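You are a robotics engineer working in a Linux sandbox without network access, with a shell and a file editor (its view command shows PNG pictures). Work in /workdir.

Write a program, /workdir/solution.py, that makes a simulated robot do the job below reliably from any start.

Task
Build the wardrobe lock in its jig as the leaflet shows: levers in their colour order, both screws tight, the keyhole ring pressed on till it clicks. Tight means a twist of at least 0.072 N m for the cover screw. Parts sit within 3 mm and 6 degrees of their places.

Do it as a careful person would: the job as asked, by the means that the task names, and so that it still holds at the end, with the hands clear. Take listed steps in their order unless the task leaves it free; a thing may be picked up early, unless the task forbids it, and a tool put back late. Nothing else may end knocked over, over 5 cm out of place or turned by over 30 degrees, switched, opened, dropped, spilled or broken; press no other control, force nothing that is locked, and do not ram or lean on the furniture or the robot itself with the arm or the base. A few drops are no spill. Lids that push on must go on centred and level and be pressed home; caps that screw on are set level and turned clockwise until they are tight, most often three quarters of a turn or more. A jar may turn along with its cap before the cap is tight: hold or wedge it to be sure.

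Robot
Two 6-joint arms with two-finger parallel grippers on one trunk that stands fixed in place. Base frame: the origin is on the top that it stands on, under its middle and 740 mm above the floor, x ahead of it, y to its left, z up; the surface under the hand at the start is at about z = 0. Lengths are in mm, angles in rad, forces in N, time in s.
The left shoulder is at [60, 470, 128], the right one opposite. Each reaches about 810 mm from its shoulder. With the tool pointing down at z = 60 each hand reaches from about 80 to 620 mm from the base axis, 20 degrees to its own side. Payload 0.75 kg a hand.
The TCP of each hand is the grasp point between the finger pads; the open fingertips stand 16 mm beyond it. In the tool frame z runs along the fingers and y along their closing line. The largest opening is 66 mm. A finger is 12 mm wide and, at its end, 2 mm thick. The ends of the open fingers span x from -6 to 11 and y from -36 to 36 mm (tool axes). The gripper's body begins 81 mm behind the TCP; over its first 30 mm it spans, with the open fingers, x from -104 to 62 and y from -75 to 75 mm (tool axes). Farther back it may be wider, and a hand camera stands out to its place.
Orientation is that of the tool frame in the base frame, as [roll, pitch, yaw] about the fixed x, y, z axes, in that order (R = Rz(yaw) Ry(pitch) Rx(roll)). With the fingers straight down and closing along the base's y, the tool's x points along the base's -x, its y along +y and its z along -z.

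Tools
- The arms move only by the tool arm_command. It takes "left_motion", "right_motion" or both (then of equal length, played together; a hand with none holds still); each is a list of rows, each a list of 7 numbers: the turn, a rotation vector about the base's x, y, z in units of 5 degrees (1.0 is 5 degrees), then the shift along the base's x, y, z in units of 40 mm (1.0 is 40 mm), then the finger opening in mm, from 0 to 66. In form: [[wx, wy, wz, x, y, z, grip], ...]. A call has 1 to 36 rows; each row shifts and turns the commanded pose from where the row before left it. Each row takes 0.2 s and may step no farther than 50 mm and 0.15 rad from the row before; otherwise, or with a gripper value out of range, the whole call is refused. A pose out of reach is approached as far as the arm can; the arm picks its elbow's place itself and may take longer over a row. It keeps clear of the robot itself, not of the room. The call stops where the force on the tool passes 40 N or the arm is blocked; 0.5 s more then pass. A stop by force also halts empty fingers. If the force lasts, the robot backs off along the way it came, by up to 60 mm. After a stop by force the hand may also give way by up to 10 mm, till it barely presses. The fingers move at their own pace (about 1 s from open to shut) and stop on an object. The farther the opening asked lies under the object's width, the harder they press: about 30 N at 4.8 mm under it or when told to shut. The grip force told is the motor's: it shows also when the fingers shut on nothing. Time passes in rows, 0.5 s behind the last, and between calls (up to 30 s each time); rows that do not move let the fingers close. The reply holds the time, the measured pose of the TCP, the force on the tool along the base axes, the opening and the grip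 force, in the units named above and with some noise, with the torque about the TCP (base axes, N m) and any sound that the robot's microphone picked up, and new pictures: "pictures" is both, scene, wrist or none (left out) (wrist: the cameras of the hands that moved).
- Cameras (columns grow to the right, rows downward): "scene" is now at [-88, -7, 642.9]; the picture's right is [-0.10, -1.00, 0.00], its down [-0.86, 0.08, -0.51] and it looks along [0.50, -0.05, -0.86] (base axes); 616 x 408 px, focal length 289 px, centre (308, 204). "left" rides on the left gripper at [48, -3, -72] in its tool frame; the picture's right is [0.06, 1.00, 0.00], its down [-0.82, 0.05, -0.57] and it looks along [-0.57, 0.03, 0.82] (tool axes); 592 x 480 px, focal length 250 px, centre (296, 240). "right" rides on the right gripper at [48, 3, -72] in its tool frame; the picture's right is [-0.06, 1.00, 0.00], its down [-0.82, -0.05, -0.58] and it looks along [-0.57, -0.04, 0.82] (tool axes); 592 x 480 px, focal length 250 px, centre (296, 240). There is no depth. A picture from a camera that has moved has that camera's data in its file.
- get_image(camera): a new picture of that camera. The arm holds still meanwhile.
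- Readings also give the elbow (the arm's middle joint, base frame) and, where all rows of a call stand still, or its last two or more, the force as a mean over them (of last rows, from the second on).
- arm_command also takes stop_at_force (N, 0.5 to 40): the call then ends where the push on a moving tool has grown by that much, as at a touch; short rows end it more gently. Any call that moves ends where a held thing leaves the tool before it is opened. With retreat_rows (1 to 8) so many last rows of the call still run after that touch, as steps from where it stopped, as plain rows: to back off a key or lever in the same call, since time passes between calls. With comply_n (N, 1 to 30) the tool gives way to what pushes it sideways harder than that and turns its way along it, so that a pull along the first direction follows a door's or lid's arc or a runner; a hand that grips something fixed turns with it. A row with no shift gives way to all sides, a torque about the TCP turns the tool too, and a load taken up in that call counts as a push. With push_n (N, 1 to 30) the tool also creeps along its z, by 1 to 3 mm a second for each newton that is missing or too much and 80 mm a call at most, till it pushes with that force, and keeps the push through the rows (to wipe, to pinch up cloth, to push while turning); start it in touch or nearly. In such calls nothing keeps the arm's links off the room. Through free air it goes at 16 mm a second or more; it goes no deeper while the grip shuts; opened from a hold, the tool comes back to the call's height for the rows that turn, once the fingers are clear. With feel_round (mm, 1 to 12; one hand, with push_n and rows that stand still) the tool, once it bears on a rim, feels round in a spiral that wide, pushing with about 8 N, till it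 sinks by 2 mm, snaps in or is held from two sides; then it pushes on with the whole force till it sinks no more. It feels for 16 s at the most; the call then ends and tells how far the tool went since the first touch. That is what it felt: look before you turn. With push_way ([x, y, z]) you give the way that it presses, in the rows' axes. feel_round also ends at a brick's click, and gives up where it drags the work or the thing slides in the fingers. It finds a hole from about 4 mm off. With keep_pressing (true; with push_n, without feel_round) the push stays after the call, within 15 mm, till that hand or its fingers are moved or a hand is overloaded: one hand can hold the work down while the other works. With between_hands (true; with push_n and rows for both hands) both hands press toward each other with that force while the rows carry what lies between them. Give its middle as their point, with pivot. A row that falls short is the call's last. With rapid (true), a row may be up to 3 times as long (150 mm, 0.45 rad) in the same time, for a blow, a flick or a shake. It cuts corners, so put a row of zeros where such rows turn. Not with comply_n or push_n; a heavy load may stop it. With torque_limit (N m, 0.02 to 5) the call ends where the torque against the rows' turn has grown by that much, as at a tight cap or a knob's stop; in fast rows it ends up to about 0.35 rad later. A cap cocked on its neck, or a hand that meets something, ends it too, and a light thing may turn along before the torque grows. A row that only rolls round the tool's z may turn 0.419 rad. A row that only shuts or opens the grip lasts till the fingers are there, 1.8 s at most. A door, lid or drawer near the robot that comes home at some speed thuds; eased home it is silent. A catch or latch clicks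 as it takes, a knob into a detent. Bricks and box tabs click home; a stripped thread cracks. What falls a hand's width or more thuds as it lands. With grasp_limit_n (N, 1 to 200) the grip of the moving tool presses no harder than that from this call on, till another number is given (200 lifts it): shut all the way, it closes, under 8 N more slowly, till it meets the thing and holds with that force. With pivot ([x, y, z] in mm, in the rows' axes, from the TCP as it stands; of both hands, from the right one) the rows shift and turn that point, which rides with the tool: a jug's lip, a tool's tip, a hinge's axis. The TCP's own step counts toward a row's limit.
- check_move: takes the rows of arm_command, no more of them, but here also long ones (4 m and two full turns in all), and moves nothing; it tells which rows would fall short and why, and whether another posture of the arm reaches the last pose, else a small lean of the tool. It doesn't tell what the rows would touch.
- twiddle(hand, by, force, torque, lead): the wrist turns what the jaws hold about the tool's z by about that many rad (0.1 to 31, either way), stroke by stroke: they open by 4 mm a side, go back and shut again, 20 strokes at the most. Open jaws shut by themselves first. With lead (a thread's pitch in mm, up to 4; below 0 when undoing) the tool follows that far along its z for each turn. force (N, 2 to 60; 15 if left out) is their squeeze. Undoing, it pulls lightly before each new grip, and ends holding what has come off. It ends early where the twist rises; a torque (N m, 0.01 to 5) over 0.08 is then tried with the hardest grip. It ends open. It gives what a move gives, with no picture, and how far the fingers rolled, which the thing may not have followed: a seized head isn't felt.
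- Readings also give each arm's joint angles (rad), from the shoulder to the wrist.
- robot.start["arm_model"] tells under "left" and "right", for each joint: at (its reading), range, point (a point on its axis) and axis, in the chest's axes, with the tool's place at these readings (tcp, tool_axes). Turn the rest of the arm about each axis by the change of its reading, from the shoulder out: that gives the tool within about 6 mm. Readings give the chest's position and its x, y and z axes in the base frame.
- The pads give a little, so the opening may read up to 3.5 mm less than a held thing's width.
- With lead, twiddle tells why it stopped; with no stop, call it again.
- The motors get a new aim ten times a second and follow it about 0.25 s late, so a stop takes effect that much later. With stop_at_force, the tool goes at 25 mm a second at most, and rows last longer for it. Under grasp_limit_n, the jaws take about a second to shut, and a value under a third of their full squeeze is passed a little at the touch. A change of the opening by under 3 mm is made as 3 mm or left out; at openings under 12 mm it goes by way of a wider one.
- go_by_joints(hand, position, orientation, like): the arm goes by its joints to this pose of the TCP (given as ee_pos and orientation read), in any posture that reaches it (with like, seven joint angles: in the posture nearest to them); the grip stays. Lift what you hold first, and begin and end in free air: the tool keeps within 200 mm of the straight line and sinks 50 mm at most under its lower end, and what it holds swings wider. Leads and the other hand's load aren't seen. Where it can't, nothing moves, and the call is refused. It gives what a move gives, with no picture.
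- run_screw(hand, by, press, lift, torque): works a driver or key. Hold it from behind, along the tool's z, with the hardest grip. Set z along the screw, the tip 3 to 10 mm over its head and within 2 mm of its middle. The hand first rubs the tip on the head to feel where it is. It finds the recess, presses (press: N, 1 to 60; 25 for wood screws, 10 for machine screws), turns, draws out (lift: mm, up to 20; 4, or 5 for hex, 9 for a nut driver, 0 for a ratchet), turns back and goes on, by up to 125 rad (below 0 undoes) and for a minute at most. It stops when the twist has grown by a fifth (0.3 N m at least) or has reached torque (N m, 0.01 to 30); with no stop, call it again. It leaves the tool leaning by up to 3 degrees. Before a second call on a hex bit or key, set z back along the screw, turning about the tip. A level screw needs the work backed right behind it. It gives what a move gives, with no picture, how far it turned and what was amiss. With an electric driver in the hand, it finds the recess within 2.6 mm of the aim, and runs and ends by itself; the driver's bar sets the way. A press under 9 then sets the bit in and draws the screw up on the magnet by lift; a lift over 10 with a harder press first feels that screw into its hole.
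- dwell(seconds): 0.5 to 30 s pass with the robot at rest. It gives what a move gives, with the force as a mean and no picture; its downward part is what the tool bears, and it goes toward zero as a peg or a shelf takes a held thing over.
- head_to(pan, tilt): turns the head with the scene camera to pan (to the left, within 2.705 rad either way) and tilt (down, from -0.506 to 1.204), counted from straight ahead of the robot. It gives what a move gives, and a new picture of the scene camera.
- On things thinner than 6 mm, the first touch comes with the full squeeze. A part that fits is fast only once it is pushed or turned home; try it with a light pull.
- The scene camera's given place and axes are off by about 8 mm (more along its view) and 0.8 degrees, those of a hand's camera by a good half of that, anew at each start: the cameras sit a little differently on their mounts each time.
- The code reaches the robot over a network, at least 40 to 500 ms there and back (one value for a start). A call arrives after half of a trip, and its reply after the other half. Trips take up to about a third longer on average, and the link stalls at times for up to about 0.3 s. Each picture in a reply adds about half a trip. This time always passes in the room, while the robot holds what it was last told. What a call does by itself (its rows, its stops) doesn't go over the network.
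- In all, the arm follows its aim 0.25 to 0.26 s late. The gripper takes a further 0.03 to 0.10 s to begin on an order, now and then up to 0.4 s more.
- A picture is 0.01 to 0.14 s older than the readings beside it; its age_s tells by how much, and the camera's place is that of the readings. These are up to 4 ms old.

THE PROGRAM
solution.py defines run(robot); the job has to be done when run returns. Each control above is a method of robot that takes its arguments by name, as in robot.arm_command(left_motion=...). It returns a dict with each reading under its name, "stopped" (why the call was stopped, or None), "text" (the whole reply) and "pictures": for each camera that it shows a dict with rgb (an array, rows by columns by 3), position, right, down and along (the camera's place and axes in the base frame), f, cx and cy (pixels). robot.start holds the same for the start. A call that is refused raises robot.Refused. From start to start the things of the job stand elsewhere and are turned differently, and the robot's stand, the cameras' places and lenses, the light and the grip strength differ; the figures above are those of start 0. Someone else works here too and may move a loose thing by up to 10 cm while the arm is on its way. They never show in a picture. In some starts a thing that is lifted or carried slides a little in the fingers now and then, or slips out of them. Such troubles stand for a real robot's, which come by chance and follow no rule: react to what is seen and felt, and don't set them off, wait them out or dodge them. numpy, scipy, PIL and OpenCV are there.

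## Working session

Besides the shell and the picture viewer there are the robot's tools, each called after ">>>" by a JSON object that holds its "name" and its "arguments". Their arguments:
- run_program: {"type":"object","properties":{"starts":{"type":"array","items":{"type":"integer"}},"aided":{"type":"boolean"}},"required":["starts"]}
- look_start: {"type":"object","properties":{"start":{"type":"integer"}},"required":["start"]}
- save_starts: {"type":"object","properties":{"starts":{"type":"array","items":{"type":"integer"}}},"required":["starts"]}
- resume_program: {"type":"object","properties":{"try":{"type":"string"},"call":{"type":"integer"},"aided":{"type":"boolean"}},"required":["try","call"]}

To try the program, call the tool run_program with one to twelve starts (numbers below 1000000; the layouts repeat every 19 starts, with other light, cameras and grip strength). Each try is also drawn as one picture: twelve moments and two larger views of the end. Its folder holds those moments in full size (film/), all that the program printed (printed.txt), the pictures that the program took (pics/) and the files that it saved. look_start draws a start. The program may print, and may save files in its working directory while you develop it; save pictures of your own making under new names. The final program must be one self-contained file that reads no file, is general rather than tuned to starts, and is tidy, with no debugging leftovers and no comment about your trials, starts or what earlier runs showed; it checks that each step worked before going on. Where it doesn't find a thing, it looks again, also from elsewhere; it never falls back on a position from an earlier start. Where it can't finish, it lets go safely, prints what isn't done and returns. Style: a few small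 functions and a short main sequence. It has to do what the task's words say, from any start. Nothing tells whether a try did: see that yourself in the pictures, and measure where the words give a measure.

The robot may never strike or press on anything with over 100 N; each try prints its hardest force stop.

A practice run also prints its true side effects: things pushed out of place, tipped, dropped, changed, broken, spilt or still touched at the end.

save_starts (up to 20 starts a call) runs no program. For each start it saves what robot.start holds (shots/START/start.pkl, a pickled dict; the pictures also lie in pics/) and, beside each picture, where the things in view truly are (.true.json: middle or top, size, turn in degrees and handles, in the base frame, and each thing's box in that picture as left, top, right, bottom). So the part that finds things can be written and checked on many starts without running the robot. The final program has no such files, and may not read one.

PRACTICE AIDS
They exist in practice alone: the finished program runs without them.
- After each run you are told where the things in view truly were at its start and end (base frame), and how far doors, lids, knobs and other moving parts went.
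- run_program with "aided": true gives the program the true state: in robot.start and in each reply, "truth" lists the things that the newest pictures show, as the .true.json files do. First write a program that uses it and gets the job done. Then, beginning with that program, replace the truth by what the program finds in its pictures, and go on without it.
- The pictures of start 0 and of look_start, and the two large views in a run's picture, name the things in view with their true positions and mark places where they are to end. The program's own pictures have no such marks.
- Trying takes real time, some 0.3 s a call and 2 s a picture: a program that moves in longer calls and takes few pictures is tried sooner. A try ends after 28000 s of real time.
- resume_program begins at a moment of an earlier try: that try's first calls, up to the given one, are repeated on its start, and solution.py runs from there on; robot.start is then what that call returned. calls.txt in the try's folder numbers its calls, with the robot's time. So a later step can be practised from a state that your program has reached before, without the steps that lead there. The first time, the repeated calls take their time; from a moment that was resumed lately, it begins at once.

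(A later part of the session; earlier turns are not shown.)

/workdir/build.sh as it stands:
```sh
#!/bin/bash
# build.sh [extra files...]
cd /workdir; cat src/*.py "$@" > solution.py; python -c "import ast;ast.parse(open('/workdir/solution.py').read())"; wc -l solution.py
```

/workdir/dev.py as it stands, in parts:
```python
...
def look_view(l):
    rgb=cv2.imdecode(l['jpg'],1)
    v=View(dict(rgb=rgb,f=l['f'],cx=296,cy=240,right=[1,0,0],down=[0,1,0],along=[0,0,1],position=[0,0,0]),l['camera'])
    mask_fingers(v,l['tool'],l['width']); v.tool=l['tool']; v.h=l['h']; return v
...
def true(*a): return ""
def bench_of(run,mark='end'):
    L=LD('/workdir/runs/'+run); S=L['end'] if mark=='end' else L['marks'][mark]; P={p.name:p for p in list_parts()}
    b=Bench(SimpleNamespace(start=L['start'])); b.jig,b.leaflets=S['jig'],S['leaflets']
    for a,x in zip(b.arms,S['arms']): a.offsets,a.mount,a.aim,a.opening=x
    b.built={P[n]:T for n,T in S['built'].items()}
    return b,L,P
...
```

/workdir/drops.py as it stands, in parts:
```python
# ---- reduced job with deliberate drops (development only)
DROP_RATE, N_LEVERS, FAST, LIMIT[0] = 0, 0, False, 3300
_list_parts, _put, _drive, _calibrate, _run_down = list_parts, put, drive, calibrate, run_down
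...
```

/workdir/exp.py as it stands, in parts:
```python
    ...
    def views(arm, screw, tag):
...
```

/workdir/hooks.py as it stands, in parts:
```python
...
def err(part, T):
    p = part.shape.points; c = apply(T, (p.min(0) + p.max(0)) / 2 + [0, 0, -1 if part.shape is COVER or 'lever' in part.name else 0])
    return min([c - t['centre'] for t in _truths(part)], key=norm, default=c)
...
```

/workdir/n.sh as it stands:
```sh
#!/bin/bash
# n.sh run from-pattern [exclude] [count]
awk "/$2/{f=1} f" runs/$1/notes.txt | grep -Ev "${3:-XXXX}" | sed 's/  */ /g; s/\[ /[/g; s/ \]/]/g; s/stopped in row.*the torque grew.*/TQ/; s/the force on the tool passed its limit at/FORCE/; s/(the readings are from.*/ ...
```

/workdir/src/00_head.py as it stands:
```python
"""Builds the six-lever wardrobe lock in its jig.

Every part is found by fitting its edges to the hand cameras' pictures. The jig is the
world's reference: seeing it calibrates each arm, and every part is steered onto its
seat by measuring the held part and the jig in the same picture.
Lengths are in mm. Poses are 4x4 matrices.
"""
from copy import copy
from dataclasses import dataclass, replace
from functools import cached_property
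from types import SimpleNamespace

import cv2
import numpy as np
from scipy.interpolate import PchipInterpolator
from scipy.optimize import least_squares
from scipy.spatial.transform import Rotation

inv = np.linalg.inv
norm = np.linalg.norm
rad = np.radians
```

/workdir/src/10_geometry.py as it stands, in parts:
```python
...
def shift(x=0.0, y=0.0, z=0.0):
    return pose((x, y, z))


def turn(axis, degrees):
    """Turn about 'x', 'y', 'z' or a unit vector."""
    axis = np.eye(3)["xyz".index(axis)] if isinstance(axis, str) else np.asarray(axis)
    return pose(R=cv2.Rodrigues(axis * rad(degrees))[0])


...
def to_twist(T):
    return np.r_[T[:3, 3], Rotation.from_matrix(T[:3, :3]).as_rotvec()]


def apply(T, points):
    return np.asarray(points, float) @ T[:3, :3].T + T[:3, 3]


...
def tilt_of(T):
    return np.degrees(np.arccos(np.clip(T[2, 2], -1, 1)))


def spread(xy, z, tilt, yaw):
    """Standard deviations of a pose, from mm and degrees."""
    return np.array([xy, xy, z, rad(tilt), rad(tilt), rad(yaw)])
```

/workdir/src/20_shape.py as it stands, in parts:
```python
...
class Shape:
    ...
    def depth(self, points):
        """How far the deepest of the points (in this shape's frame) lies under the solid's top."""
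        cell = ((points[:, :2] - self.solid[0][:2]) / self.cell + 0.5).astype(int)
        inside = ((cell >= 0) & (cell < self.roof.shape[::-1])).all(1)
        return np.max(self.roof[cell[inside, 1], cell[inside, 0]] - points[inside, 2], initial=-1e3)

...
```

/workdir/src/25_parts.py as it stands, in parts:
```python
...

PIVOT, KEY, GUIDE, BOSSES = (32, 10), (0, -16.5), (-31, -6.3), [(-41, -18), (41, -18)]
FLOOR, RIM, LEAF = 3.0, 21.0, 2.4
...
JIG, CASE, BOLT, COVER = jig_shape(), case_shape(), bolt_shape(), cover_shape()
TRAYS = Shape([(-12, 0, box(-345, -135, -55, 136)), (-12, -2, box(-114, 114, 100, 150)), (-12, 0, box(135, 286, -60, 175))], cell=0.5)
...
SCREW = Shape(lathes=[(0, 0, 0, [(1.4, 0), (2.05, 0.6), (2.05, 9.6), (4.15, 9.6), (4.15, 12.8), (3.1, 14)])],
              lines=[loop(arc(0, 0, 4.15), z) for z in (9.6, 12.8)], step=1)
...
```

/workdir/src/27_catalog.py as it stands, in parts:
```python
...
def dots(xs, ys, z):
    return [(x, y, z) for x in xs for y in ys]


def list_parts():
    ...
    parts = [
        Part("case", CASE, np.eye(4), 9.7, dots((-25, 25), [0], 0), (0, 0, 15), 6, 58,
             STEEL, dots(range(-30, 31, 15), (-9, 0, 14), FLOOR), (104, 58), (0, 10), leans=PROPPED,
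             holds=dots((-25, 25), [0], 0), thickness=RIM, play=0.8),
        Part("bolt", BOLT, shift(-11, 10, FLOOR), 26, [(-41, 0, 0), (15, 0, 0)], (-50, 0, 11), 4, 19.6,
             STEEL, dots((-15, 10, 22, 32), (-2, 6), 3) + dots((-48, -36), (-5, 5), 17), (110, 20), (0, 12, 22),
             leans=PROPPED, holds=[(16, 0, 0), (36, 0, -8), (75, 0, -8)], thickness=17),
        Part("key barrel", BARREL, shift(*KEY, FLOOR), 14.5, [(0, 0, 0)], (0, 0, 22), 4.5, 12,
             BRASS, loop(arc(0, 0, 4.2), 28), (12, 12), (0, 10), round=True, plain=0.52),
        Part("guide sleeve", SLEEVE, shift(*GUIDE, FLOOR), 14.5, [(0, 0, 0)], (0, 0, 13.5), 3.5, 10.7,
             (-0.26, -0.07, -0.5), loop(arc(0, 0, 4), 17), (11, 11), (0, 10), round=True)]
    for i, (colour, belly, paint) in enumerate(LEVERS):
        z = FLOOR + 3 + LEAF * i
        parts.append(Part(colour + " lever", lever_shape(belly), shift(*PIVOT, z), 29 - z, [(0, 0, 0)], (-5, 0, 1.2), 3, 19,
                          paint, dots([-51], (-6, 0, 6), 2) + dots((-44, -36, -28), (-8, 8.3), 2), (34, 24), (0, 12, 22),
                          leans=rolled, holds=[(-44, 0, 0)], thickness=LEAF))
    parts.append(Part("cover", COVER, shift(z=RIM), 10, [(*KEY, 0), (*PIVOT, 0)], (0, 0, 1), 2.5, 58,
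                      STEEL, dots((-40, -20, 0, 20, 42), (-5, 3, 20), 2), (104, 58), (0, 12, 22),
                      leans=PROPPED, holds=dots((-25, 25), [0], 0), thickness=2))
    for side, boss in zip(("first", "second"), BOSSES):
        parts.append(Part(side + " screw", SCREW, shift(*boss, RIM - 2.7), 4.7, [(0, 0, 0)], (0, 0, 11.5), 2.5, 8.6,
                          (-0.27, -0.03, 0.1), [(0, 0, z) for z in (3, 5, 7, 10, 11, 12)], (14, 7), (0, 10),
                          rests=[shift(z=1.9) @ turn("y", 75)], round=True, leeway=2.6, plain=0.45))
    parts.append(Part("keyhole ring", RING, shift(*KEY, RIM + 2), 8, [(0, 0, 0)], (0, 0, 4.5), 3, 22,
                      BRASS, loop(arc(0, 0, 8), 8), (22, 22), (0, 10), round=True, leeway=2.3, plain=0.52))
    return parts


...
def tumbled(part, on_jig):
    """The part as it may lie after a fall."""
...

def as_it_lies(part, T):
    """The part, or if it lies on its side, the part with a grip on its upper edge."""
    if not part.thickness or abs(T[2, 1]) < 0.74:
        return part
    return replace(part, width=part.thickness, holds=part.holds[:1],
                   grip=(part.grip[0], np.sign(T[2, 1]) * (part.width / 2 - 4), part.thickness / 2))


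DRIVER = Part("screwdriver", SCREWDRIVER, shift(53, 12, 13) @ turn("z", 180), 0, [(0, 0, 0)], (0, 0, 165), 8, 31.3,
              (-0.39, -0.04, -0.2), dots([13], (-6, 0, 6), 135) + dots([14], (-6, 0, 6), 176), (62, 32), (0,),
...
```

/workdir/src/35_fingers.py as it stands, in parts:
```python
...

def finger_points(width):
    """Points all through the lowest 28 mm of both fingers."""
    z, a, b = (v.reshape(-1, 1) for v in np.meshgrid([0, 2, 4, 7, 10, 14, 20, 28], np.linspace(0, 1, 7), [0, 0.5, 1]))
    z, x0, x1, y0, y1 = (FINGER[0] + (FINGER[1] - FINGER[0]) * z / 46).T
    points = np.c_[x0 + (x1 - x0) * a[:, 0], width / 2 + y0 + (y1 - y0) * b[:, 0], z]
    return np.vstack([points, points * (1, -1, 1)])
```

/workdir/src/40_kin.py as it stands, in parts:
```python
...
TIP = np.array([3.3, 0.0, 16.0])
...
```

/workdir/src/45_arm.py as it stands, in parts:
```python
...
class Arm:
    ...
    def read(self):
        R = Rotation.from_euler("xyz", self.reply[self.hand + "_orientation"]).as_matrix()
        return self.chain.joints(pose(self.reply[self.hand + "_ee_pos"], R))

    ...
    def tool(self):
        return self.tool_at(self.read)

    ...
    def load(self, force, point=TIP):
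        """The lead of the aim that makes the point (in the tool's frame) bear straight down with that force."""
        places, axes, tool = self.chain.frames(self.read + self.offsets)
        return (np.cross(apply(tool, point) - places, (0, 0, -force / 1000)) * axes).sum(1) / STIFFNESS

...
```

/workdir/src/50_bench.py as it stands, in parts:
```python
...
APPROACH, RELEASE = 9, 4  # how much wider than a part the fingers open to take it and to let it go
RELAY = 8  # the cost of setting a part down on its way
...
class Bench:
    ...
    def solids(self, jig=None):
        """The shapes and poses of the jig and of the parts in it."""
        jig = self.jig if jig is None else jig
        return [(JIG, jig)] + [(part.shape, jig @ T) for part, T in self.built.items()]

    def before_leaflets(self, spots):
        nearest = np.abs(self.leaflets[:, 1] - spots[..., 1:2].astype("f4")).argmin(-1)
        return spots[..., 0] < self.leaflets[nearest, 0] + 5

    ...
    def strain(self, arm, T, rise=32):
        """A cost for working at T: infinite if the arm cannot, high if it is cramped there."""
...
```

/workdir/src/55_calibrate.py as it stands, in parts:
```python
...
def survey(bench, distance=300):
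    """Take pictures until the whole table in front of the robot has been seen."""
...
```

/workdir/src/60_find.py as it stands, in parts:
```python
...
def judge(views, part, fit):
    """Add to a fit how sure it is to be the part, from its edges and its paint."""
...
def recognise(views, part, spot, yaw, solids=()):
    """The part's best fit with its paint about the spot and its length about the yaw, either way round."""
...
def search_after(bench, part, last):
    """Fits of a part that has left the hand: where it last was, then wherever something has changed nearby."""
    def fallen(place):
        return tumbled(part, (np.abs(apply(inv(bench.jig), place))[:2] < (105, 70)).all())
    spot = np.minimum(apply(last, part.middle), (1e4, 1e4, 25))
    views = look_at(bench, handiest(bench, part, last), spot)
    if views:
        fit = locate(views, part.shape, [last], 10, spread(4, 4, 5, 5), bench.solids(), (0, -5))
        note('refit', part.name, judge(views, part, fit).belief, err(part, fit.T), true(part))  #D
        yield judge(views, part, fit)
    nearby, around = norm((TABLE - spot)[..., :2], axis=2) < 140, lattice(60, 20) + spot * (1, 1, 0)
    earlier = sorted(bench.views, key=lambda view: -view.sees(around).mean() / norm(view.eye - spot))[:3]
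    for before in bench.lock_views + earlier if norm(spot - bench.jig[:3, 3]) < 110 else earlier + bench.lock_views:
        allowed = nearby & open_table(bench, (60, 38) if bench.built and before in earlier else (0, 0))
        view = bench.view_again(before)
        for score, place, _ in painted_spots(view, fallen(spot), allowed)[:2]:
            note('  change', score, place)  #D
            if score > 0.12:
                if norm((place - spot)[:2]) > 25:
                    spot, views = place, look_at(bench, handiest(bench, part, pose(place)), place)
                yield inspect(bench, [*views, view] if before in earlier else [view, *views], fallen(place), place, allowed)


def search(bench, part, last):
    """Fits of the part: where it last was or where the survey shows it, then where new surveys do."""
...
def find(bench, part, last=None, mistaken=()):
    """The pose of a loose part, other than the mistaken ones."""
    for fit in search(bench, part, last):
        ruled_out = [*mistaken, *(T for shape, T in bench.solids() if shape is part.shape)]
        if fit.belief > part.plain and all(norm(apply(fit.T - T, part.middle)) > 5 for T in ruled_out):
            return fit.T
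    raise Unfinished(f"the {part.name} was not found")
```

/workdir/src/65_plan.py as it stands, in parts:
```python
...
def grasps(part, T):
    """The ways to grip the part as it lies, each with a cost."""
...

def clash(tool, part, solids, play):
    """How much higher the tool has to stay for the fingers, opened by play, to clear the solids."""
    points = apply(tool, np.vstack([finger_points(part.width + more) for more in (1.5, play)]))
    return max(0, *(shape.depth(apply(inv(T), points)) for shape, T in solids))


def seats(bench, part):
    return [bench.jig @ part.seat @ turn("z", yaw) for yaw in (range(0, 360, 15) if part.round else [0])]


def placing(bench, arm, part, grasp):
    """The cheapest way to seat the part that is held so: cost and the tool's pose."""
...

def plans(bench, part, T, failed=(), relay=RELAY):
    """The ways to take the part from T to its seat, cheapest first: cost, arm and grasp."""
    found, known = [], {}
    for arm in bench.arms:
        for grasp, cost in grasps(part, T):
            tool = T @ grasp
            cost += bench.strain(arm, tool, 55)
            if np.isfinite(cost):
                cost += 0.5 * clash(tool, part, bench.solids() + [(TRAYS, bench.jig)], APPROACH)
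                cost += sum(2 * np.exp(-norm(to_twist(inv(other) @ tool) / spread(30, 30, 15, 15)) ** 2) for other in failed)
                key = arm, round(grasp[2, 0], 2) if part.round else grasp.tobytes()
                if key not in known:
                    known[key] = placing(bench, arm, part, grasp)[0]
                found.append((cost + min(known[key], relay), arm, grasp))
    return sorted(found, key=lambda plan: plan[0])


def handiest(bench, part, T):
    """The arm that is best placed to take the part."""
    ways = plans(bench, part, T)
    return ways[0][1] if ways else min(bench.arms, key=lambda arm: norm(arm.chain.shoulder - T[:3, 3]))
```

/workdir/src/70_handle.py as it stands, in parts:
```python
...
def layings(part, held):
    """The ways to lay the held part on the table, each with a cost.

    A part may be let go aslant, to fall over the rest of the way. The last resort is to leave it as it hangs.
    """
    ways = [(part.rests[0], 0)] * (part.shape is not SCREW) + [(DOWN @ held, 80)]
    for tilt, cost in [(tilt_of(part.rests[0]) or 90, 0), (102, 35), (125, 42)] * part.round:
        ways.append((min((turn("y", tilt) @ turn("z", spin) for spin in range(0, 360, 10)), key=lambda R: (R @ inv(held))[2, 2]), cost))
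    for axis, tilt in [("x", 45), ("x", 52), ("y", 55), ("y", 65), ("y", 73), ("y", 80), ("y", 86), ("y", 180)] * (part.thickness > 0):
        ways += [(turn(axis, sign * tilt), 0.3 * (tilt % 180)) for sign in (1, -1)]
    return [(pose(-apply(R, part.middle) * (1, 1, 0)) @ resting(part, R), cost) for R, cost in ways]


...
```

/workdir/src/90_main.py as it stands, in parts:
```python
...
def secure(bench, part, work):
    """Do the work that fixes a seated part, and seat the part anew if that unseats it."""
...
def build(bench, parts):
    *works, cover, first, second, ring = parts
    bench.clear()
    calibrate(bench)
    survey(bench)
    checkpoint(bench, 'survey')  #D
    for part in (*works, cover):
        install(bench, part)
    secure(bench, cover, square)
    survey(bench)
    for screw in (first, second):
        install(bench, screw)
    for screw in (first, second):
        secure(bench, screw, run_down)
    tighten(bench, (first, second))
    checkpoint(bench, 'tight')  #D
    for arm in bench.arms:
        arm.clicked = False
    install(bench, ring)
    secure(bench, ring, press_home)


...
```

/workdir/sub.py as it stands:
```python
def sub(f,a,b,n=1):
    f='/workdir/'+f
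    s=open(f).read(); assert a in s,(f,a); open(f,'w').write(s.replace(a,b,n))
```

```bash
cd /workdir && python - <<'E'
from sub import sub
s=open('src/65_plan.py').read()
a=s.index('def clash('); b=s.index('def seats(')
s=s[:a]+'''def depth_in(solids, points):
    """How far the deepest of the points lies under the top of the table or of the solids."""
    return max(0, -points[:, 2].min(), *(shape.depth(apply(inv(T), points)) for shape, T in solids))


def clash(tool, part, solids, play):
    """How much higher the tool has to stay for the fingers, opened by play, to clear the solids."""
    return depth_in(solids, apply(tool, np.vstack([finger_points(part.width + more) for more in (1.5, play)])))


'''+s[b:]
a=s.index('def plans('); b=s.index('def handiest(')
s=s[:a]+'''def plans(bench, part, T, failed=(), relay=RELAY):
    """The ways to take the part from T to its seat, cheapest first: cost, arm, kind of grip and grasp."""
    found, known = [], {}
    for arm, kind in product(bench.arms, kinds(part, T)):
        for grasp, cost in grasps(kind, T):
            if not np.isfinite(cost := cost + bench.strain(arm, T @ grasp, 55)):
                continue
            key = arm, kind, round(grasp[2, 0], 2) if kind.round else grasp.tobytes()
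            if key not in known:
                known[key] = min(relay, placing(bench, arm, kind, grasp)[0])
            cost += known[key] + sum(2 * np.exp(-norm(to_twist(inv(other) @ T @ grasp) / spread(30, 30, 15, 15)) ** 2) for other in failed)
            for aside in (0, -2.7, 2.7):  # off centre, if a finger needs the room
                short = clash(T @ grasp @ shift(y=aside), kind, bench.obstacles(), APPROACH)
                found.append((cost + 0.5 * abs(aside) + 0.4 * short + (short / 4) ** 2, arm, kind, grasp @ shift(y=aside)))
                if short < 3:
                    break
    return sorted(found, key=lambda plan: plan[0])


'''+s[b:]
open('src/65_plan.py','w').write(s)
sub('src/00_head.py','from types','from itertools import product\nfrom types')
sub('src/00_head.py','import cached_property','import cache, cached_property')
sub('src/35_fingers.py','def finger_points','@cache\ndef finger_points')
sub('src/50_bench.py','''    def before_leaflets''','''    def obstacles(self):
        return self.solids() + [(TRAYS, self.jig)]

    def before_leaflets''')
s=open('src/27_catalog.py').read()
a=s.index('def as_it_lies('); b=s.index('DRIVER = Part')
s=s[:a]+'''def kinds(part, T):
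    """The part with its usual grip and, if it lies on its side, with a grip from face to face at its upper edge."""
    if not part.thickness or abs(T[2, 1]) < 0.74:
        return [part]
    return [part, replace(part, width=part.thickness, holds=part.holds[:1], round=False,
                          grip=(part.grip[0], np.sign(T[2, 1]) * (part.width / 2 - 4), part.thickness / 2))]


'''+s[b:]
s=s.replace('(12, 12), (0, 10), round=True','(12, 12), (0, 10), thickness=28, round=True')
s=s.replace('(11, 11), (0, 10), round=True','(11, 11), (0, 10), thickness=17, round=True')
s=s.replace('turn("y", 75)], round=True','turn("y", 75)], thickness=14, round=True')
s=s.replace('(22, 22), (0, 10), round=True','(22, 22), (0, 10), thickness=8, round=True')
s=s.replace('holds=dots((-25, 25), [0], 0), thickness=2)','holds=dots((-25, 25, -44, 44), [0], 0), thickness=2)')
open('src/27_catalog.py','w').write(s)
sub('src/70_handle.py','* (part.thickness > 0):','* (part.thickness > 0 and not part.round):')
sub('src/60_find.py','''            return fit.T
    raise''','''            return fit.T @ turn("z", np.degrees(np.arctan2(-fit.T[2, 0], fit.T[2, 1])) * (part.round and 30 < tilt_of(fit.T) < 150))
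    raise''')
sub('src/60_find.py','''"""The pose of a loose part, other than the mistaken ones."""''','''"""The pose of a loose part, other than the mistaken ones. A round part that lies on its side has its y up."""''')
E
grep -n "as_it_lies\|plans(" src/* *.py | grep -v "^solution"; cat > tp.py <<'E'
from dev import *
def note(*a): pass
def show_plans(run,name,idx,fallen=False,mark='end'):
    b,L,P=bench_of(run,mark); part=P[name]; views=[look_view(L['looks'][i]) for i in idx]
    key={'cover':'lock cover'}.get(name,'cover screw')
    c=min([np.array(t['centre']) for t in L['looks'][idx[0]]['truth'] if t['name']==key],key=lambda c:norm(c-views[0].eye))
    t=time.time(); f=recognise(views,tumbled(part,False) if fallen else part,c,90,b.solids()); T=f.T
    T=T @ turn("z", np.degrees(np.arctan2(-T[2, 0], T[2, 1])) * (part.round and 30 < tilt_of(T) < 150))
    print(run,idx,'%.2f tilt %.0f'%(f.belief,tilt_of(T)),apply(inv(b.jig)@T,part.grip),T[2,:3],'%.1fs'%(time.time()-t)); t=time.time()
    W=plans(b,part,T); seen=[]
    for cost,arm,kind,g in W:
        k=(kind.width,round(apply(inv(g),kind.grip)[1]),round(apply(g,TIP)[0]/10))
        if k not in seen and len(seen)<4:
            seen.append(k); tool=T@g; print('   %.1f'%cost,arm.hand,k,'pitch %.0f roll %.0f'%(np.degrees(np.arcsin(tool[2,0])),np.degrees(np.arcsin(tool[2,1]))),'clash %.1f'%clash(tool,kind,b.obstacles(),APPROACH))
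    print('   %.2fs'%(time.time()-t))
show_plans('059_start14','first screw',[75,76],True)
show_plans('058_start10','second screw',[44,45],True)
show_plans('059_start11','cover',[56,57],True)
for i in (63,66,70,73,76,82): show_plans('059_start1','first screw',[i,i+1],True)
E
python tp.py
```

```text
src/65_plan.py:58:def plans(bench, part, T, failed=(), relay=RELAY):
src/65_plan.py:79:    ways = plans(bench, part, T)
src/70_handle.py:76:        return strain + (extra or min((plan[0] for plan in (plans(bench, part, place, relay=25) if strain < 5 else ())), default=30))
src/70_handle.py:91:        return sum(rubs) + min((way[0] for way in plans(bench, part, pose(step) @ T)), default=30) + norm(step) / 30
src/70_handle.py:110:        if not (ways := plans(bench, part, last, failed, relay)):
t2.py:8:    c,arm,g=plans(b,part,T)[0]
tp.py:6:    kind=as_it_lies(part,T); t=time.time(); w=plans(b,kind,T)
tplan.py:14:        P=plans(b,p,g['T'])
059_start14 [75, 76] 0.64 tilt 75 [56.08 58.48 -6.59] [-0.    0.97  0.25] 1.0s
   10.1 right (8.6, -3, 0) pitch -27 roll 23 clash 6.9
   10.2 right (8.6, 0, 0) pitch -27 roll 23 clash 8.0
   10.8 right (8.6, 3, 0) pitch 22 roll -23 clash 6.7
   12.6 left (14, 0, 0) pitch 15 roll -15 clash 5.5
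   0.36s
058_start10 [44, 45] 0.72 tilt 73 [-89.58  64.2   -5.63] [-0.    0.96  0.29] 1.0s
   1.5 left (8.6, 0, 0) pitch -27 roll -11 clash 0.0
   2.5 left (8.6, -3, 0) pitch -28 roll 0 clash 0.0
   3.2 left (8.6, 3, 0) pitch 23 roll -0 clash 0.0
   8.4 left (14, 0, 0) pitch -0 roll -17 clash 0.6
   0.26s
059_start11 [56, 57] 0.88 tilt 19 [78.65 63.8  -0.81] [-0.   -0.33  0.94] 1.8s
   7.5 right (58, -3, 0) pitch -0 roll 19 clash 6.4
   7.6 right (58, 3, 0) pitch 0 roll -19 clash 6.4
   10.3 right (58, -3, 4) pitch -0 roll 19 clash 1.8
   10.3 right (58, 0, 4) pitch -7 roll -19 clash 3.3
   0.10s
059_start1 [63, 64] 0.54 tilt 77 [ -69.78 -121.44   -7.66] [0.   0.98 0.22] 0.8s
   5.2 left (8.6, 0, 0) pitch 17 roll -12 clash 1.7
   7.7 right (8.6, -3, 0) pitch -28 roll 23 clash 3.2
   8.1 left (8.6, 3, 0) pitch 15 roll -23 clash 2.4
   9.1 left (14, 0, 0) pitch -0 roll -13 clash 1.9
   0.22s
059_start1 [66, 67] 0.61 tilt 75 [ -78.88 -130.74   -7.52] [0.   0.97 0.26] 1.1s
   9.4 left (14, 0, 0) pitch -0 roll -15 clash 2.3
   11.6 left (14, 3, 0) pitch -15 roll -15 clash 2.9
   11.7 left (8.6, 0, 0) pitch -10 roll -0 clash 0.0
   11.7 left (14, -3, 0) pitch 15 roll 15 clash 2.9
   0.14s
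059_start1 [70, 71] 0.69 tilt 73 [ -81.39 -137.11   -4.82] [-0.    0.96  0.29] 0.9s
   4.6 left (8.6, 0, 0) pitch -22 roll -11 clash 0.0
   8.1 left (14, 0, 0) pitch -0 roll -17 clash 0.2
   0.15s
059_start1 [73, 74] 0.69 tilt 70 [ -81.65 -137.65   -6.6 ] [-0.    0.94  0.34] 0.9s
   4.2 left (8.6, 0, 0) pitch -20 roll -11 clash 0.8
   9.7 left (14, 0, 0) pitch -0 roll -20 clash 2.8
   10.9 left (14, 3, 0) pitch -8 roll -20 clash 2.5
   13.2 right (14, -3, 0) pitch -23 roll 20 clash 3.5
   0.17s
059_start1 [76, 77] 0.74 tilt 76 [ -84.73 -137.02   -7.48] [-0.    0.97  0.25] 0.8s
   4.9 left (8.6, 0, 0) pitch 20 roll 12 clash 1.7
   7.6 left (8.6, -3, 0) pitch 13 roll 23 clash 2.1
   9.2 left (8.6, 3, 0) pitch 13 roll 23 clash 4.2
   9.3 left (14, 0, 0) pitch -0 roll -14 clash 2.1
   0.17s
059_start1 [82, 83] 0.74 tilt 73 [ -98.8  -140.04   -6.29] [-0.    0.95  0.3 ] 0.9s
   0.9 left (8.6, 0, 0) pitch -33 roll 0 clash 0.0
   5.1 left (8.6, 3, 0) pitch -33 roll -23 clash 2.0
   7.7 left (8.6, -3, 0) pitch -37 roll 23 clash 2.2
   9.2 left (14, 0, 0) pitch -0 roll -17 clash 1.8
   0.22s
```

```bash
cd /workdir && python - <<'E'
from sub import sub
sub('src/27_catalog.py','''    return [part, replace(part, width=part.thickness, holds=part.holds[:1], round=False,
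''','''    return [part, replace(part, width=part.thickness, round=False, holds=dots((-3, 3), [0], 0) if part.round else part.holds[:1],
''')
sub('src/60_find.py','''        note('refit', part.name, judge(views, part, fit).belief, err(part, fit.T), true(part))  #D
        yield judge(views, part, fit)
''','''        rolled = [recognise(views, fallen(spot), spot, 0, bench.solids())] if part.shape is SCREW else []
        fit = max([judge(views, part, fit), *rolled], key=lambda fit: fit.belief)
        note('refit', part.name, fit.belief, 'tilt', tilt_of(fit.T), err(part, fit.T), true(part))  #D
        yield fit
''')
sub('src/60_find.py','''    for fit in search(bench, part, last):
        ruled_out = [*mistaken, *(T for shape, T in bench.solids() if shape is part.shape)]
''','''    ruled_out = [*mistaken, *(T for shape, T in bench.solids() if shape is part.shape)]
    ruled_out += [bench.jig @ shift(x, y, -3) for x, y, _, _ in JIG.lathes if part.shape is SCREW]  # the jig's pins look alike
    for fit in search(bench, part, last):
''')
E
sed -i '/^for i in (63/d' tp.py; python tp.py | head -6; grep -n "done" runs/059_start1/notes.txt runs/059_start14/notes.txt runs/059_start11/notes.txt | grep -E "secured|sleeve"; sed -n '203,205p' runs/059_start11/calls.txt; sed -n '279,280p' runs/059_start14/calls.txt;  sed -n '244p;318p' runs/059_start1/calls.txt; python - <<'E'
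import pickle
for r in ('059_start1','059_start14'):
    L=pickle.load(open('/workdir/runs/%s/log.pkl'%r,'rb')); print(r,[(i,L['looks'][i]['call']) for i in L['end']['views']], L['end']['lock_views'])
E
```

```text
059_start14 [75, 76] 0.64 tilt 75 [56.08 58.48 -6.59] [-0.    0.97  0.25] 1.1s
   8.7 left (14, 0, 0) pitch -0 roll -15 clash 1.0
   10.1 right (8.6, -3, 0) pitch -27 roll 23 clash 6.9
   10.2 right (8.6, 0, 0) pitch -27 roll 23 clash 8.0
   10.8 right (8.6, 3, 0) pitch 22 roll -23 clash 6.7
   0.47s
runs/059_start1/notes.txt:61:179/45 ==== done guide sleeve wall 368 cpu 51 sim 446
runs/059_start1/notes.txt:84:224/54 ==== done cover secured wall 450 cpu 62 sim 538
runs/059_start14/notes.txt:70:207/54 ==== done guide sleeve wall 416 cpu 62 sim 512
runs/059_start14/notes.txt:90:256/62 ==== done cover secured wall 495 cpu 76 sim 613
runs/059_start11/notes.txt:62:188/45 ==== done guide sleeve wall 386 cpu 56 sim 475
203 516.9 s arm_command
204 517.8 s arm_command
205 519.6 s arm_command
279 680.9 s arm_command
280 686.7 s arm_command
244 600.7 s arm_command
318 782.7 s arm_command
059_start1 [(55, 227), (56, 229), (57, 231), (58, 233), (59, 235), (60, 239), (61, 241), (62, 243)] [54]
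059_start14 [(63, 260), (64, 262), (65, 264), (66, 266), (67, 268), (68, 272), (69, 274), (70, 276), (71, 278)] [62]
```

```bash
cd /workdir && python - <<'E'
from sub import sub
sub('src/25_parts.py','[(-41, -18), (41, -18)]','[(41, -18), (-41, -18)]')
sub('src/90_main.py','''    secure(bench, cover, square)
    survey(bench)
    for screw in (first, second):
''','''    survey(bench)
    for screw in (first, second):
        secure(bench, cover, square)
''')
sub('drops.py','False, 3300','False, 2700')
E
./build.sh hooks.py drops.py; python names.py
```

```text
2073 solution.py
unused globals ['_calibrate', 'extra', 'os', 'restore']
unused in survey {'cost'}
unused in note {'s'}
```

>>> {"name": "run_program", "arguments": {"starts": [1,11,14], "aided": true}}

```text
start 1: the program ran to its end; ended at 1547 s after 740 calls; force stops 0; side effects: none; picture: runs/060_start1/film.png
truly, at the start (base frame, mm): lock case middle [137.0, -235.0, 26.0], turned -4.0 degrees; lock bolt middle [263.0, -189.0, 31.0], turned -90.0 degrees; guide sleeve middle [116.0, 164.0, 9.0], turned 125.0 degrees; key barrel middle [327.0, -77.0, 23.0], turned -110.0 degrees; red lock lever middle [301.0, 308.0, 23.0], turned -90.0 degrees; white lock lever middle [182.0, 208.0, 23.0], turned -90.0 degrees; blue lock lever middle [244.0, 303.0, 23.0], turned -89.0 degrees; purple lock lever middle [302.0, 208.0, 23.0], turned -90.0 degrees; green lock lever middle [183.0, 303.0, 23.0], turned -88.0 degrees; black lock lever middle [241.0, 208.0, 23.0], turned -90.0 degrees; lock cover middle [339.0, -196.0, 23.0], turned -88.0 degrees; cover screw middle [166.0, -89.0, 4.0], turned -128.0 degrees; keyhole ring middle [93.0, 29.0, 4.0], turned 165.0 degrees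; lock leaflet middle [512.0, 2.0, 133.0], turned -84.0 degrees; cross screwdriver middle [195.0, -336.0, 15.0], turned 6.0 degrees; new spring middle [193.0, 560.0, 20.0], turned -90.0 degrees
truly, at the end (base frame, mm): lock case middle [202.0, -5.0, 33.0], turned -86.0 degrees; lock bolt middle [212.0, 8.0, 28.0], turned -86.0 degrees; key barrel middle [186.0, -6.0, 35.0], turned -84.0 degrees; red lock lever middle [301.0, 308.0, 23.0], turned -90.0 degrees; white lock lever middle [182.0, 208.0, 23.0], turned -90.0 degrees; blue lock lever middle [244.0, 303.0, 23.0], turned -89.0 degrees; purple lock lever middle [302.0, 208.0, 23.0], turned -90.0 degrees; green lock lever middle [183.0, 303.0, 23.0], turned -88.0 degrees; black lock lever middle [241.0, 208.0, 23.0], turned -90.0 degrees; lock cover middle [202.0, -4.0, 40.0], turned -86.0 degrees; cover screw middle [187.0, -46.0, 44.0], turned -2.0 degrees; cover screw middle [182.0, 35.0, 33.0], turned -172.0 degrees; keyhole ring middle [93.0, 29.0, 4.0], turned 165.0 degrees; cross screwdriver middle [204.0, -335.0, 15.0], turned 1.0 degrees; new spring middle [193.0, 560.0, 20.0], turned -90.0 degrees; handle leaflet middle [531.0, 740.0, 133.0], turned -90.0 degrees
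Not done: the first screw is not tight. Parts that are not in the lock: keyhole ring.
cpu 91 looks 138 calls 740

start 11: the program ran to its end; ended at 1850 s after 994 calls; force stops 0; side effects: none; picture: runs/060_start11/film.png
truly, at the start (base frame, mm): lock case middle [268.0, -181.0, 27.0], turned -146.0 degrees; lock bolt middle [363.0, -189.0, 31.0], turned -90.0 degrees; guide sleeve middle [488.0, 88.0, 9.0], turned -96.0 degrees; key barrel middle [203.0, 160.0, 14.0], turned 97.0 degrees; red lock lever middle [406.0, 311.0, 23.0], turned -92.0 degrees; white lock lever middle [282.0, 208.0, 23.0], turned -90.0 degrees; blue lock lever middle [347.0, 309.0, 23.0], turned -84.0 degrees; purple lock lever middle [401.0, 203.0, 23.0], turned -91.0 degrees; green lock lever middle [280.0, 308.0, 23.0], turned -90.0 degrees; black lock lever middle [341.0, 208.0, 23.0], turned -90.0 degrees; lock cover middle [429.0, -193.0, 23.0], turned -91.0 degrees; cover screw middle [492.0, 256.0, 4.0], turned -82.0 degrees; keyhole ring middle [508.0, -236.0, 4.0], turned -108.0 degrees; lock leaflet middle [629.0, 31.0, 133.0], turned -90.0 degrees; cross screwdriver middle [251.0, -364.0, 15.0], turned 7.0 degrees; new spring middle [293.0, 560.0, 20.0], turned -90.0 degrees
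truly, at the end (base frame, mm): lock case middle [303.0, 20.0, 27.0], turned -90.0 degrees; lock bolt middle [314.0, 32.0, 24.0], turned -90.0 degrees; key barrel middle [287.0, 20.0, 29.0], turned 167.0 degrees; red lock lever middle [406.0, 311.0, 23.0], turned -92.0 degrees; white lock lever middle [282.0, 208.0, 23.0], turned -90.0 degrees; blue lock lever middle [347.0, 309.0, 23.0], turned -84.0 degrees; purple lock lever middle [401.0, 203.0, 23.0], turned -91.0 degrees; green lock lever middle [280.0, 308.0, 23.0], turned -90.0 degrees; black lock lever middle [341.0, 208.0, 23.0], turned -90.0 degrees; lock cover middle [304.0, 20.0, 34.0], turned -93.0 degrees; cover screw middle [285.0, -21.0, 37.0], turned -137.0 degrees; cover screw middle [292.0, 63.0, 38.0], turned -55.0 degrees; keyhole ring middle [508.0, -236.0, 4.0], turned -108.0 degrees; new spring middle [293.0, 560.0, 20.0], turned -90.0 degrees; cross screwdriver middle [251.0, -364.0, 15.0], turned 7.0 degrees; bridge plate middle [333.0, 740.0, 92.0], turned -90.0 degrees
Not done: the second screw could not be seated. Parts that are not in the lock: second screw, keyhole ring.
cpu 87 looks 152 calls 994

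start 14: the program ran to its end; ended at 978 s after 370 calls; force stops 0; side effects: none; picture: runs/060_start14/film.png
truly, at the start (base frame, mm): lock case middle [173.0, -138.0, 27.0], turned 109.0 degrees; lock bolt middle [263.0, -189.0, 31.0], turned -90.0 degrees; guide sleeve middle [396.0, 240.0, 9.0], turned 67.0 degrees; key barrel middle [295.0, 143.0, 14.0], turned -6.0 degrees; red lock lever middle [301.0, 308.0, 23.0], turned -90.0 degrees; white lock lever middle [182.0, 208.0, 23.0], turned -90.0 degrees; blue lock lever middle [238.0, 302.0, 23.0], turned -91.0 degrees; purple lock lever middle [302.0, 226.0, 23.0], turned -94.0 degrees; green lock lever middle [182.0, 315.0, 23.0], turned -95.0 degrees; black lock lever middle [241.0, 208.0, 23.0], turned -90.0 degrees; lock cover middle [329.0, -195.0, 23.0], turned -95.0 degrees; cover screw middle [263.0, -32.0, 4.0], turned 69.0 degrees; keyhole ring middle [78.0, -15.0, 4.0], turned 39.0 degrees; lock leaflet middle [530.0, -16.0, 133.0], turned -88.0 degrees; cross screwdriver middle [157.0, -326.0, 15.0], turned -9.0 degrees; new spring middle [193.0, 560.0, 20.0], turned -90.0 degrees
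truly, at the end (base frame, mm): lock case middle [203.0, 21.0, 27.0], turned -90.0 degrees; lock bolt middle [213.0, 32.0, 24.0], turned -90.0 degrees; guide sleeve middle [406.0, 167.0, 9.0], turned 65.0 degrees; red lock lever middle [301.0, 308.0, 23.0], turned -90.0 degrees; white lock lever middle [182.0, 208.0, 23.0], turned -90.0 degrees; blue lock lever middle [238.0, 302.0, 23.0], turned -91.0 degrees; purple lock lever middle [302.0, 226.0, 23.0], turned -94.0 degrees; green lock lever middle [182.0, 315.0, 23.0], turned -95.0 degrees; black lock lever middle [241.0, 208.0, 23.0], turned -90.0 degrees; lock cover middle [329.0, -195.0, 23.0], turned -95.0 degrees; keyhole ring middle [78.0, -15.0, 4.0], turned 39.0 degrees; new spring middle [193.0, 560.0, 20.0], turned -90.0 degrees; cross screwdriver middle [157.0, -326.0, 15.0], turned -9.0 degrees; latch tongue middle [243.0, 740.0, 87.0], turned -90.0 degrees; bridge plate middle [233.0, 740.0, 92.0], turned -90.0 degrees; handle leaflet middle [531.0, 740.0, 133.0], turned -90.0 degrees
Not done: the guide sleeve was not found. Parts that are not in the lock: guide sleeve, cover, first screw, second screw, keyhole ring.
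cpu 86 looks 127 calls 370
```

```bash
cd /workdir; cat > s.sh <<'E'
#!/bin/bash
# s.sh run from [count]: compact notes for the screw phase
./n.sh $1 "$2" "settle|down \[| miss |scraped| held |rolled| plan | hover |${4:-XXXX}" 2000 | sed 's/ wall.*sim/ sim/; s/\[(\[/[/; s/)\]//; s/, /,/g' | cut -c1-135 | awk '/touch|part way/{printf "%s%s ", ($2=="touch"?"T" substr($1,1,index($1,"/")-1) ":":"p"), $NF; n=1; next} /spun/{printf "w%s ", $3; n=1; next} {if(n)print ""; n=0; print}' | head -${3:-60}
E
chmod +x s.sh; ./s.sh 060_start1 "done cover wall" 52 " driver | tip "
```

```text
216/53 ==== done cover sim 527
244/62 square -0.56 57.40 [0.2 0.2 0.5 0.1 0.4 0.1]
249/63 seated 0.86 off 0.37 askew 0.66 False [203,20,34],-90,0
249/63 ==== done cover secured sim 605
254/65 inspect first screw False 0.57 tilt 74.84 [-0.8 0.3 -0.5] 
264/66 grip 2.88 7.70 [0.2 0.1 -3.]
T276:4.86 p3.04 
284/68 in 0 [0.2 -0.2 0.6]
289/69 seated 1 0.66 [-1.7 4.1 4.7] [185,-20,37],49,0),([166,-89,4],-128,75
292/70 seated 2 0.59 [-0.8 -0.3 0.] [185,-20,37],49,0),([166,-89,4],-128,75
292/70 ==== done first screw sim 697
301/71 square -0.95 57.40 [1.1 0.4 0.8 0.1 0. 0.]
306/72 seated 0.87 off 0.89 askew 0.59 False [203,20,34],-90,0
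306/72 ==== done cover secured sim 722
310/74 inspect second screw False 0.30 tilt 75.07 [-132.4 100.4 -33.] 
314/76 inspect second screw False 0.68 tilt 75.01 [-1.7 -2.4 0.9] 
323/77 grip 2.00 7.70 [0.4 -0.6 -2.]
T334:4.75 
341/79 in 0 [1.1 -0.1 -0.7]
346/80 seated 1 0.72 [-0.5 2.5 -4.9] [185,-21,37],49,0),([185,61,37],136,0
348/81 seated 2 0.65 [0.8 0.1 -1.] [185,-21,37],49,0),([185,61,37],136,0
348/81 ==== done second screw sim 815
w7.70 w7.70 w7.70 w8.00 w8.00 w8.00 w7.70 w0.00 
394/82 !! arm_command None ['right hand out of reach,: row 16 (row 16: joint 6 at its end (1 is at the shoulder); short by 1.0 mm and 0
397/83 seated 1 0.62 [-0.2 -0.9 -1.4] [185,-20,32],54,0),([185,62,37],136,0
399/84 seated 2 0.61 [-0.2 -0.8 -1.] [185,-20,32],54,0),([185,62,37],136,0
399/84 ==== done first screw secured sim 944
w7.70 w7.70 w7.70 w7.70 w7.70 w7.70 w7.70 w0.00 
446/86 seated 1 0.65 [1. -0.9 0.3] [185,-21,32],54,0),([184,61,32],-175,0
448/87 seated 2 0.66 [0.3 0.5 -2.] [185,-21,32],54,0),([184,61,32],-175,0
448/87 ==== done second screw secured sim 1067
453/89 inspect screwdriver False 0.61 tilt 87.52 [-9.7 -1.4 -3.4] 
461/90 grip 1.46 32.90 [-0.7 0.4 -2.8]
465/90 swung [4. -3.3 13.4 -0.4 2.4 0.5] 31.50
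506/94 stroke 2 [184,-27,55],-12,14),([189,54,42],179,14
524/97 stroke 2 [184,-29,42],-7,6),([185,53,33],-176,6
544/100 stroke 2 [184,-33,42],-7,6),([184,49,33],-176,6
556/103 stroke 2 [185,-38,43],-5,7),([183,43,33],-174,7
576/106 stroke 2 [185,-38,43],-5,7),([183,43,33],-174,7
593/109 stroke 2 [186,-43,43],-4,7),([182,39,33],-173,7
610/112 stroke 2 [186,-43,43],-4,7),([182,39,33],-173,7
624/115 stroke 2 [186,-43,43],-4,7),([182,39,33],-173,7
643/118 stroke 2 [186,-43,43],-4,7),([182,39,33],-173,7
656/121 stroke 2 [186,-43,43],-4,7),([182,39,33],-173,7
671/124 stroke 2 [186,-43,43],-4,7),([182,39,33],-173,7
684/127 stroke 2 [187,-44,43],-3,7),([182,37,33],-173,7
701/130 stroke 2 [187,-44,43],-3,7),([182,37,33],-173,7
717/133 stroke 2 [187,-47,44],-3,7),([182,34,33],-172,7
720/133 swung [3.6 -1.6 -0.7 0.3 -0.2 0.5] 31.50
728/134 swung [0.2 -1. -3.9 -0.8 0. 1.] 31.80
736/136 refit screwdriver 0.42 tilt 86.99 [-10. 0.3 -4.2] [204,-335,15],1,0
739/137 again 57 11174
```

```bash
cd /workdir && ./s.sh 060_start11 "done cover wall" 44 "done cover sec|again"
```

```text
271/60 ==== done cover sim 613
302/71 square -0.18 57.40 [-0.2 -0.2 0. 0.3 0.2 0.1]
307/72 seated 0.87 off 0.90 askew 0.27 False [304,20,34],-90,0
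311/74 inspect first screw False 0.69 tilt 75.10 [-9.9 5.2 1.] 
320/75 grip 2.37 7.80 [-1.1 0.9 -2.3]
T329:4.34 p2.22 p2.02 p1.82 T362:4.00 
365/77 in 1.30 [-5.3 -0.8 -1.1]
370/78 seated 1 0.62 [-0.7 3.4 -3.7] [288,-19,38],-114,38
372/79 seated 2 0.64 [-2.3 4.4 -0.4] [288,-19,38],-114,38
374/80 seated 3 0.66 [-2.4 4.4 -0.2] [288,-19,38],-114,38
379/82 refit first screw 0.69 tilt 38.96 [-6.7 3.1 0.4] [288,-19,38],-114,38
387/83 grip -0.64 7.80 [0.9 -0.5 0.5]
T395:5.29 T408:4.81 p2.80 
413/85 in 1.30 [0.5 -0.7 -0.3]
418/86 seated 1 0.80 [1.2 -1.1 -3.4] [285,-20,37],-136,0
420/87 seated 2 0.63 [0.1 -1.3 1.5] [285,-20,37],-136,0
420/87 ==== done first screw sim 904
428/88 square 0.69 57.40 [0.1 -0.1 -0.7 0. 0.1 0.]
433/89 seated 0.86 off 0.46 askew 0.28 False [303,20,34],-90,0
437/91 inspect second screw False 0.22 tilt 74.97 [242.6 270.5 -24.2] 
437/91 inspect second screw False 0.00 tilt 0.00 [289. 35.5 -15.9] 
470/105 inspect second screw False 0.68 tilt 75.00 [-4.1 3.9 1.9] 
478/106 grip -0.07 7.80 [1.2 -2.7 -0.]
T490:5.06 p2.83 p2.06 
510/108 in 0 [-2.7 2.4 2.1]
515/109 seated 1 0.69 [1.9 2.5 4.6] [286,-21,37],-136,0),([287,61,37],143,25
517/110 seated 2 0.68 [1.9 2.4 5.1] [286,-21,37],-136,0),([287,61,37],143,25
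519/111 seated 3 0.59 [0.4 3.1 0.4] [286,-21,37],-136,0),([287,61,37],143,25
524/113 refit second screw 0.68 tilt 28.21 [-7.9 2.4 0.3] [286,-21,37],-136,0),([287,61,37],143,25
532/114 grip -0.05 7.80 [-1. 0.2 -0.5]
T543:4.50 T556:3.77 T576:3.79 p1.99 p1.72 p1.61 T615:3.35 T634:3.11 T651:2.96 T669:2.63 T686:1.77 T703:-0.68 
706/116 in -3.80 [-1.5 -3.8 -4.8]
711/117 seated 1 0.65 [0.5 -4.4 -3.8] [285,-21,37],-136,0),([278,64,38],90,63
713/118 seated 2 0.60 [0.4 -4.3 -4.8] [285,-21,37],-136,0),([278,64,38],90,63
715/119 seated 3 0.55 [0.8 -4.1 -3.2] [285,-21,37],-136,0),([278,64,38],90,63
719/121 refit second screw 0.67 tilt 62.52 [-7.6 3.8 1.1] [285,-21,37],-136,0),([278,64,38],90,63
727/122 grip -0.38 7.80 [0. -0.7 -1.4]
T741:7.19 p6.09 p5.66 p5.57 T764:5.88 T780:5.57 T798:5.27 T811:5.29 p4.30 p2.75 
819/124 in -2.60 [-9.3 -1. 1.4]
824/125 seated 1 0.44 [-0.1 4.1 -4.2] [285,-21,37],-137,0),([292,62,38],148,63
826/126 seated 2 0.49 [-0.1 4.3 -5.3] [285,-21,37],-137,0),([292,62,38],148,63
828/127 seated 3 0.52 [-0.8 4.5 -6.8] [285,-21,37],-137,0),([292,62,38],148,63
833/129 refit second screw 0.70 tilt 61.96 [-7.5 3.7 0.9] [285,-21,37],-137,0),([292,62,38],148,63
840/130 grip -0.52 7.80 [0.6 -0.4 0.2]
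```

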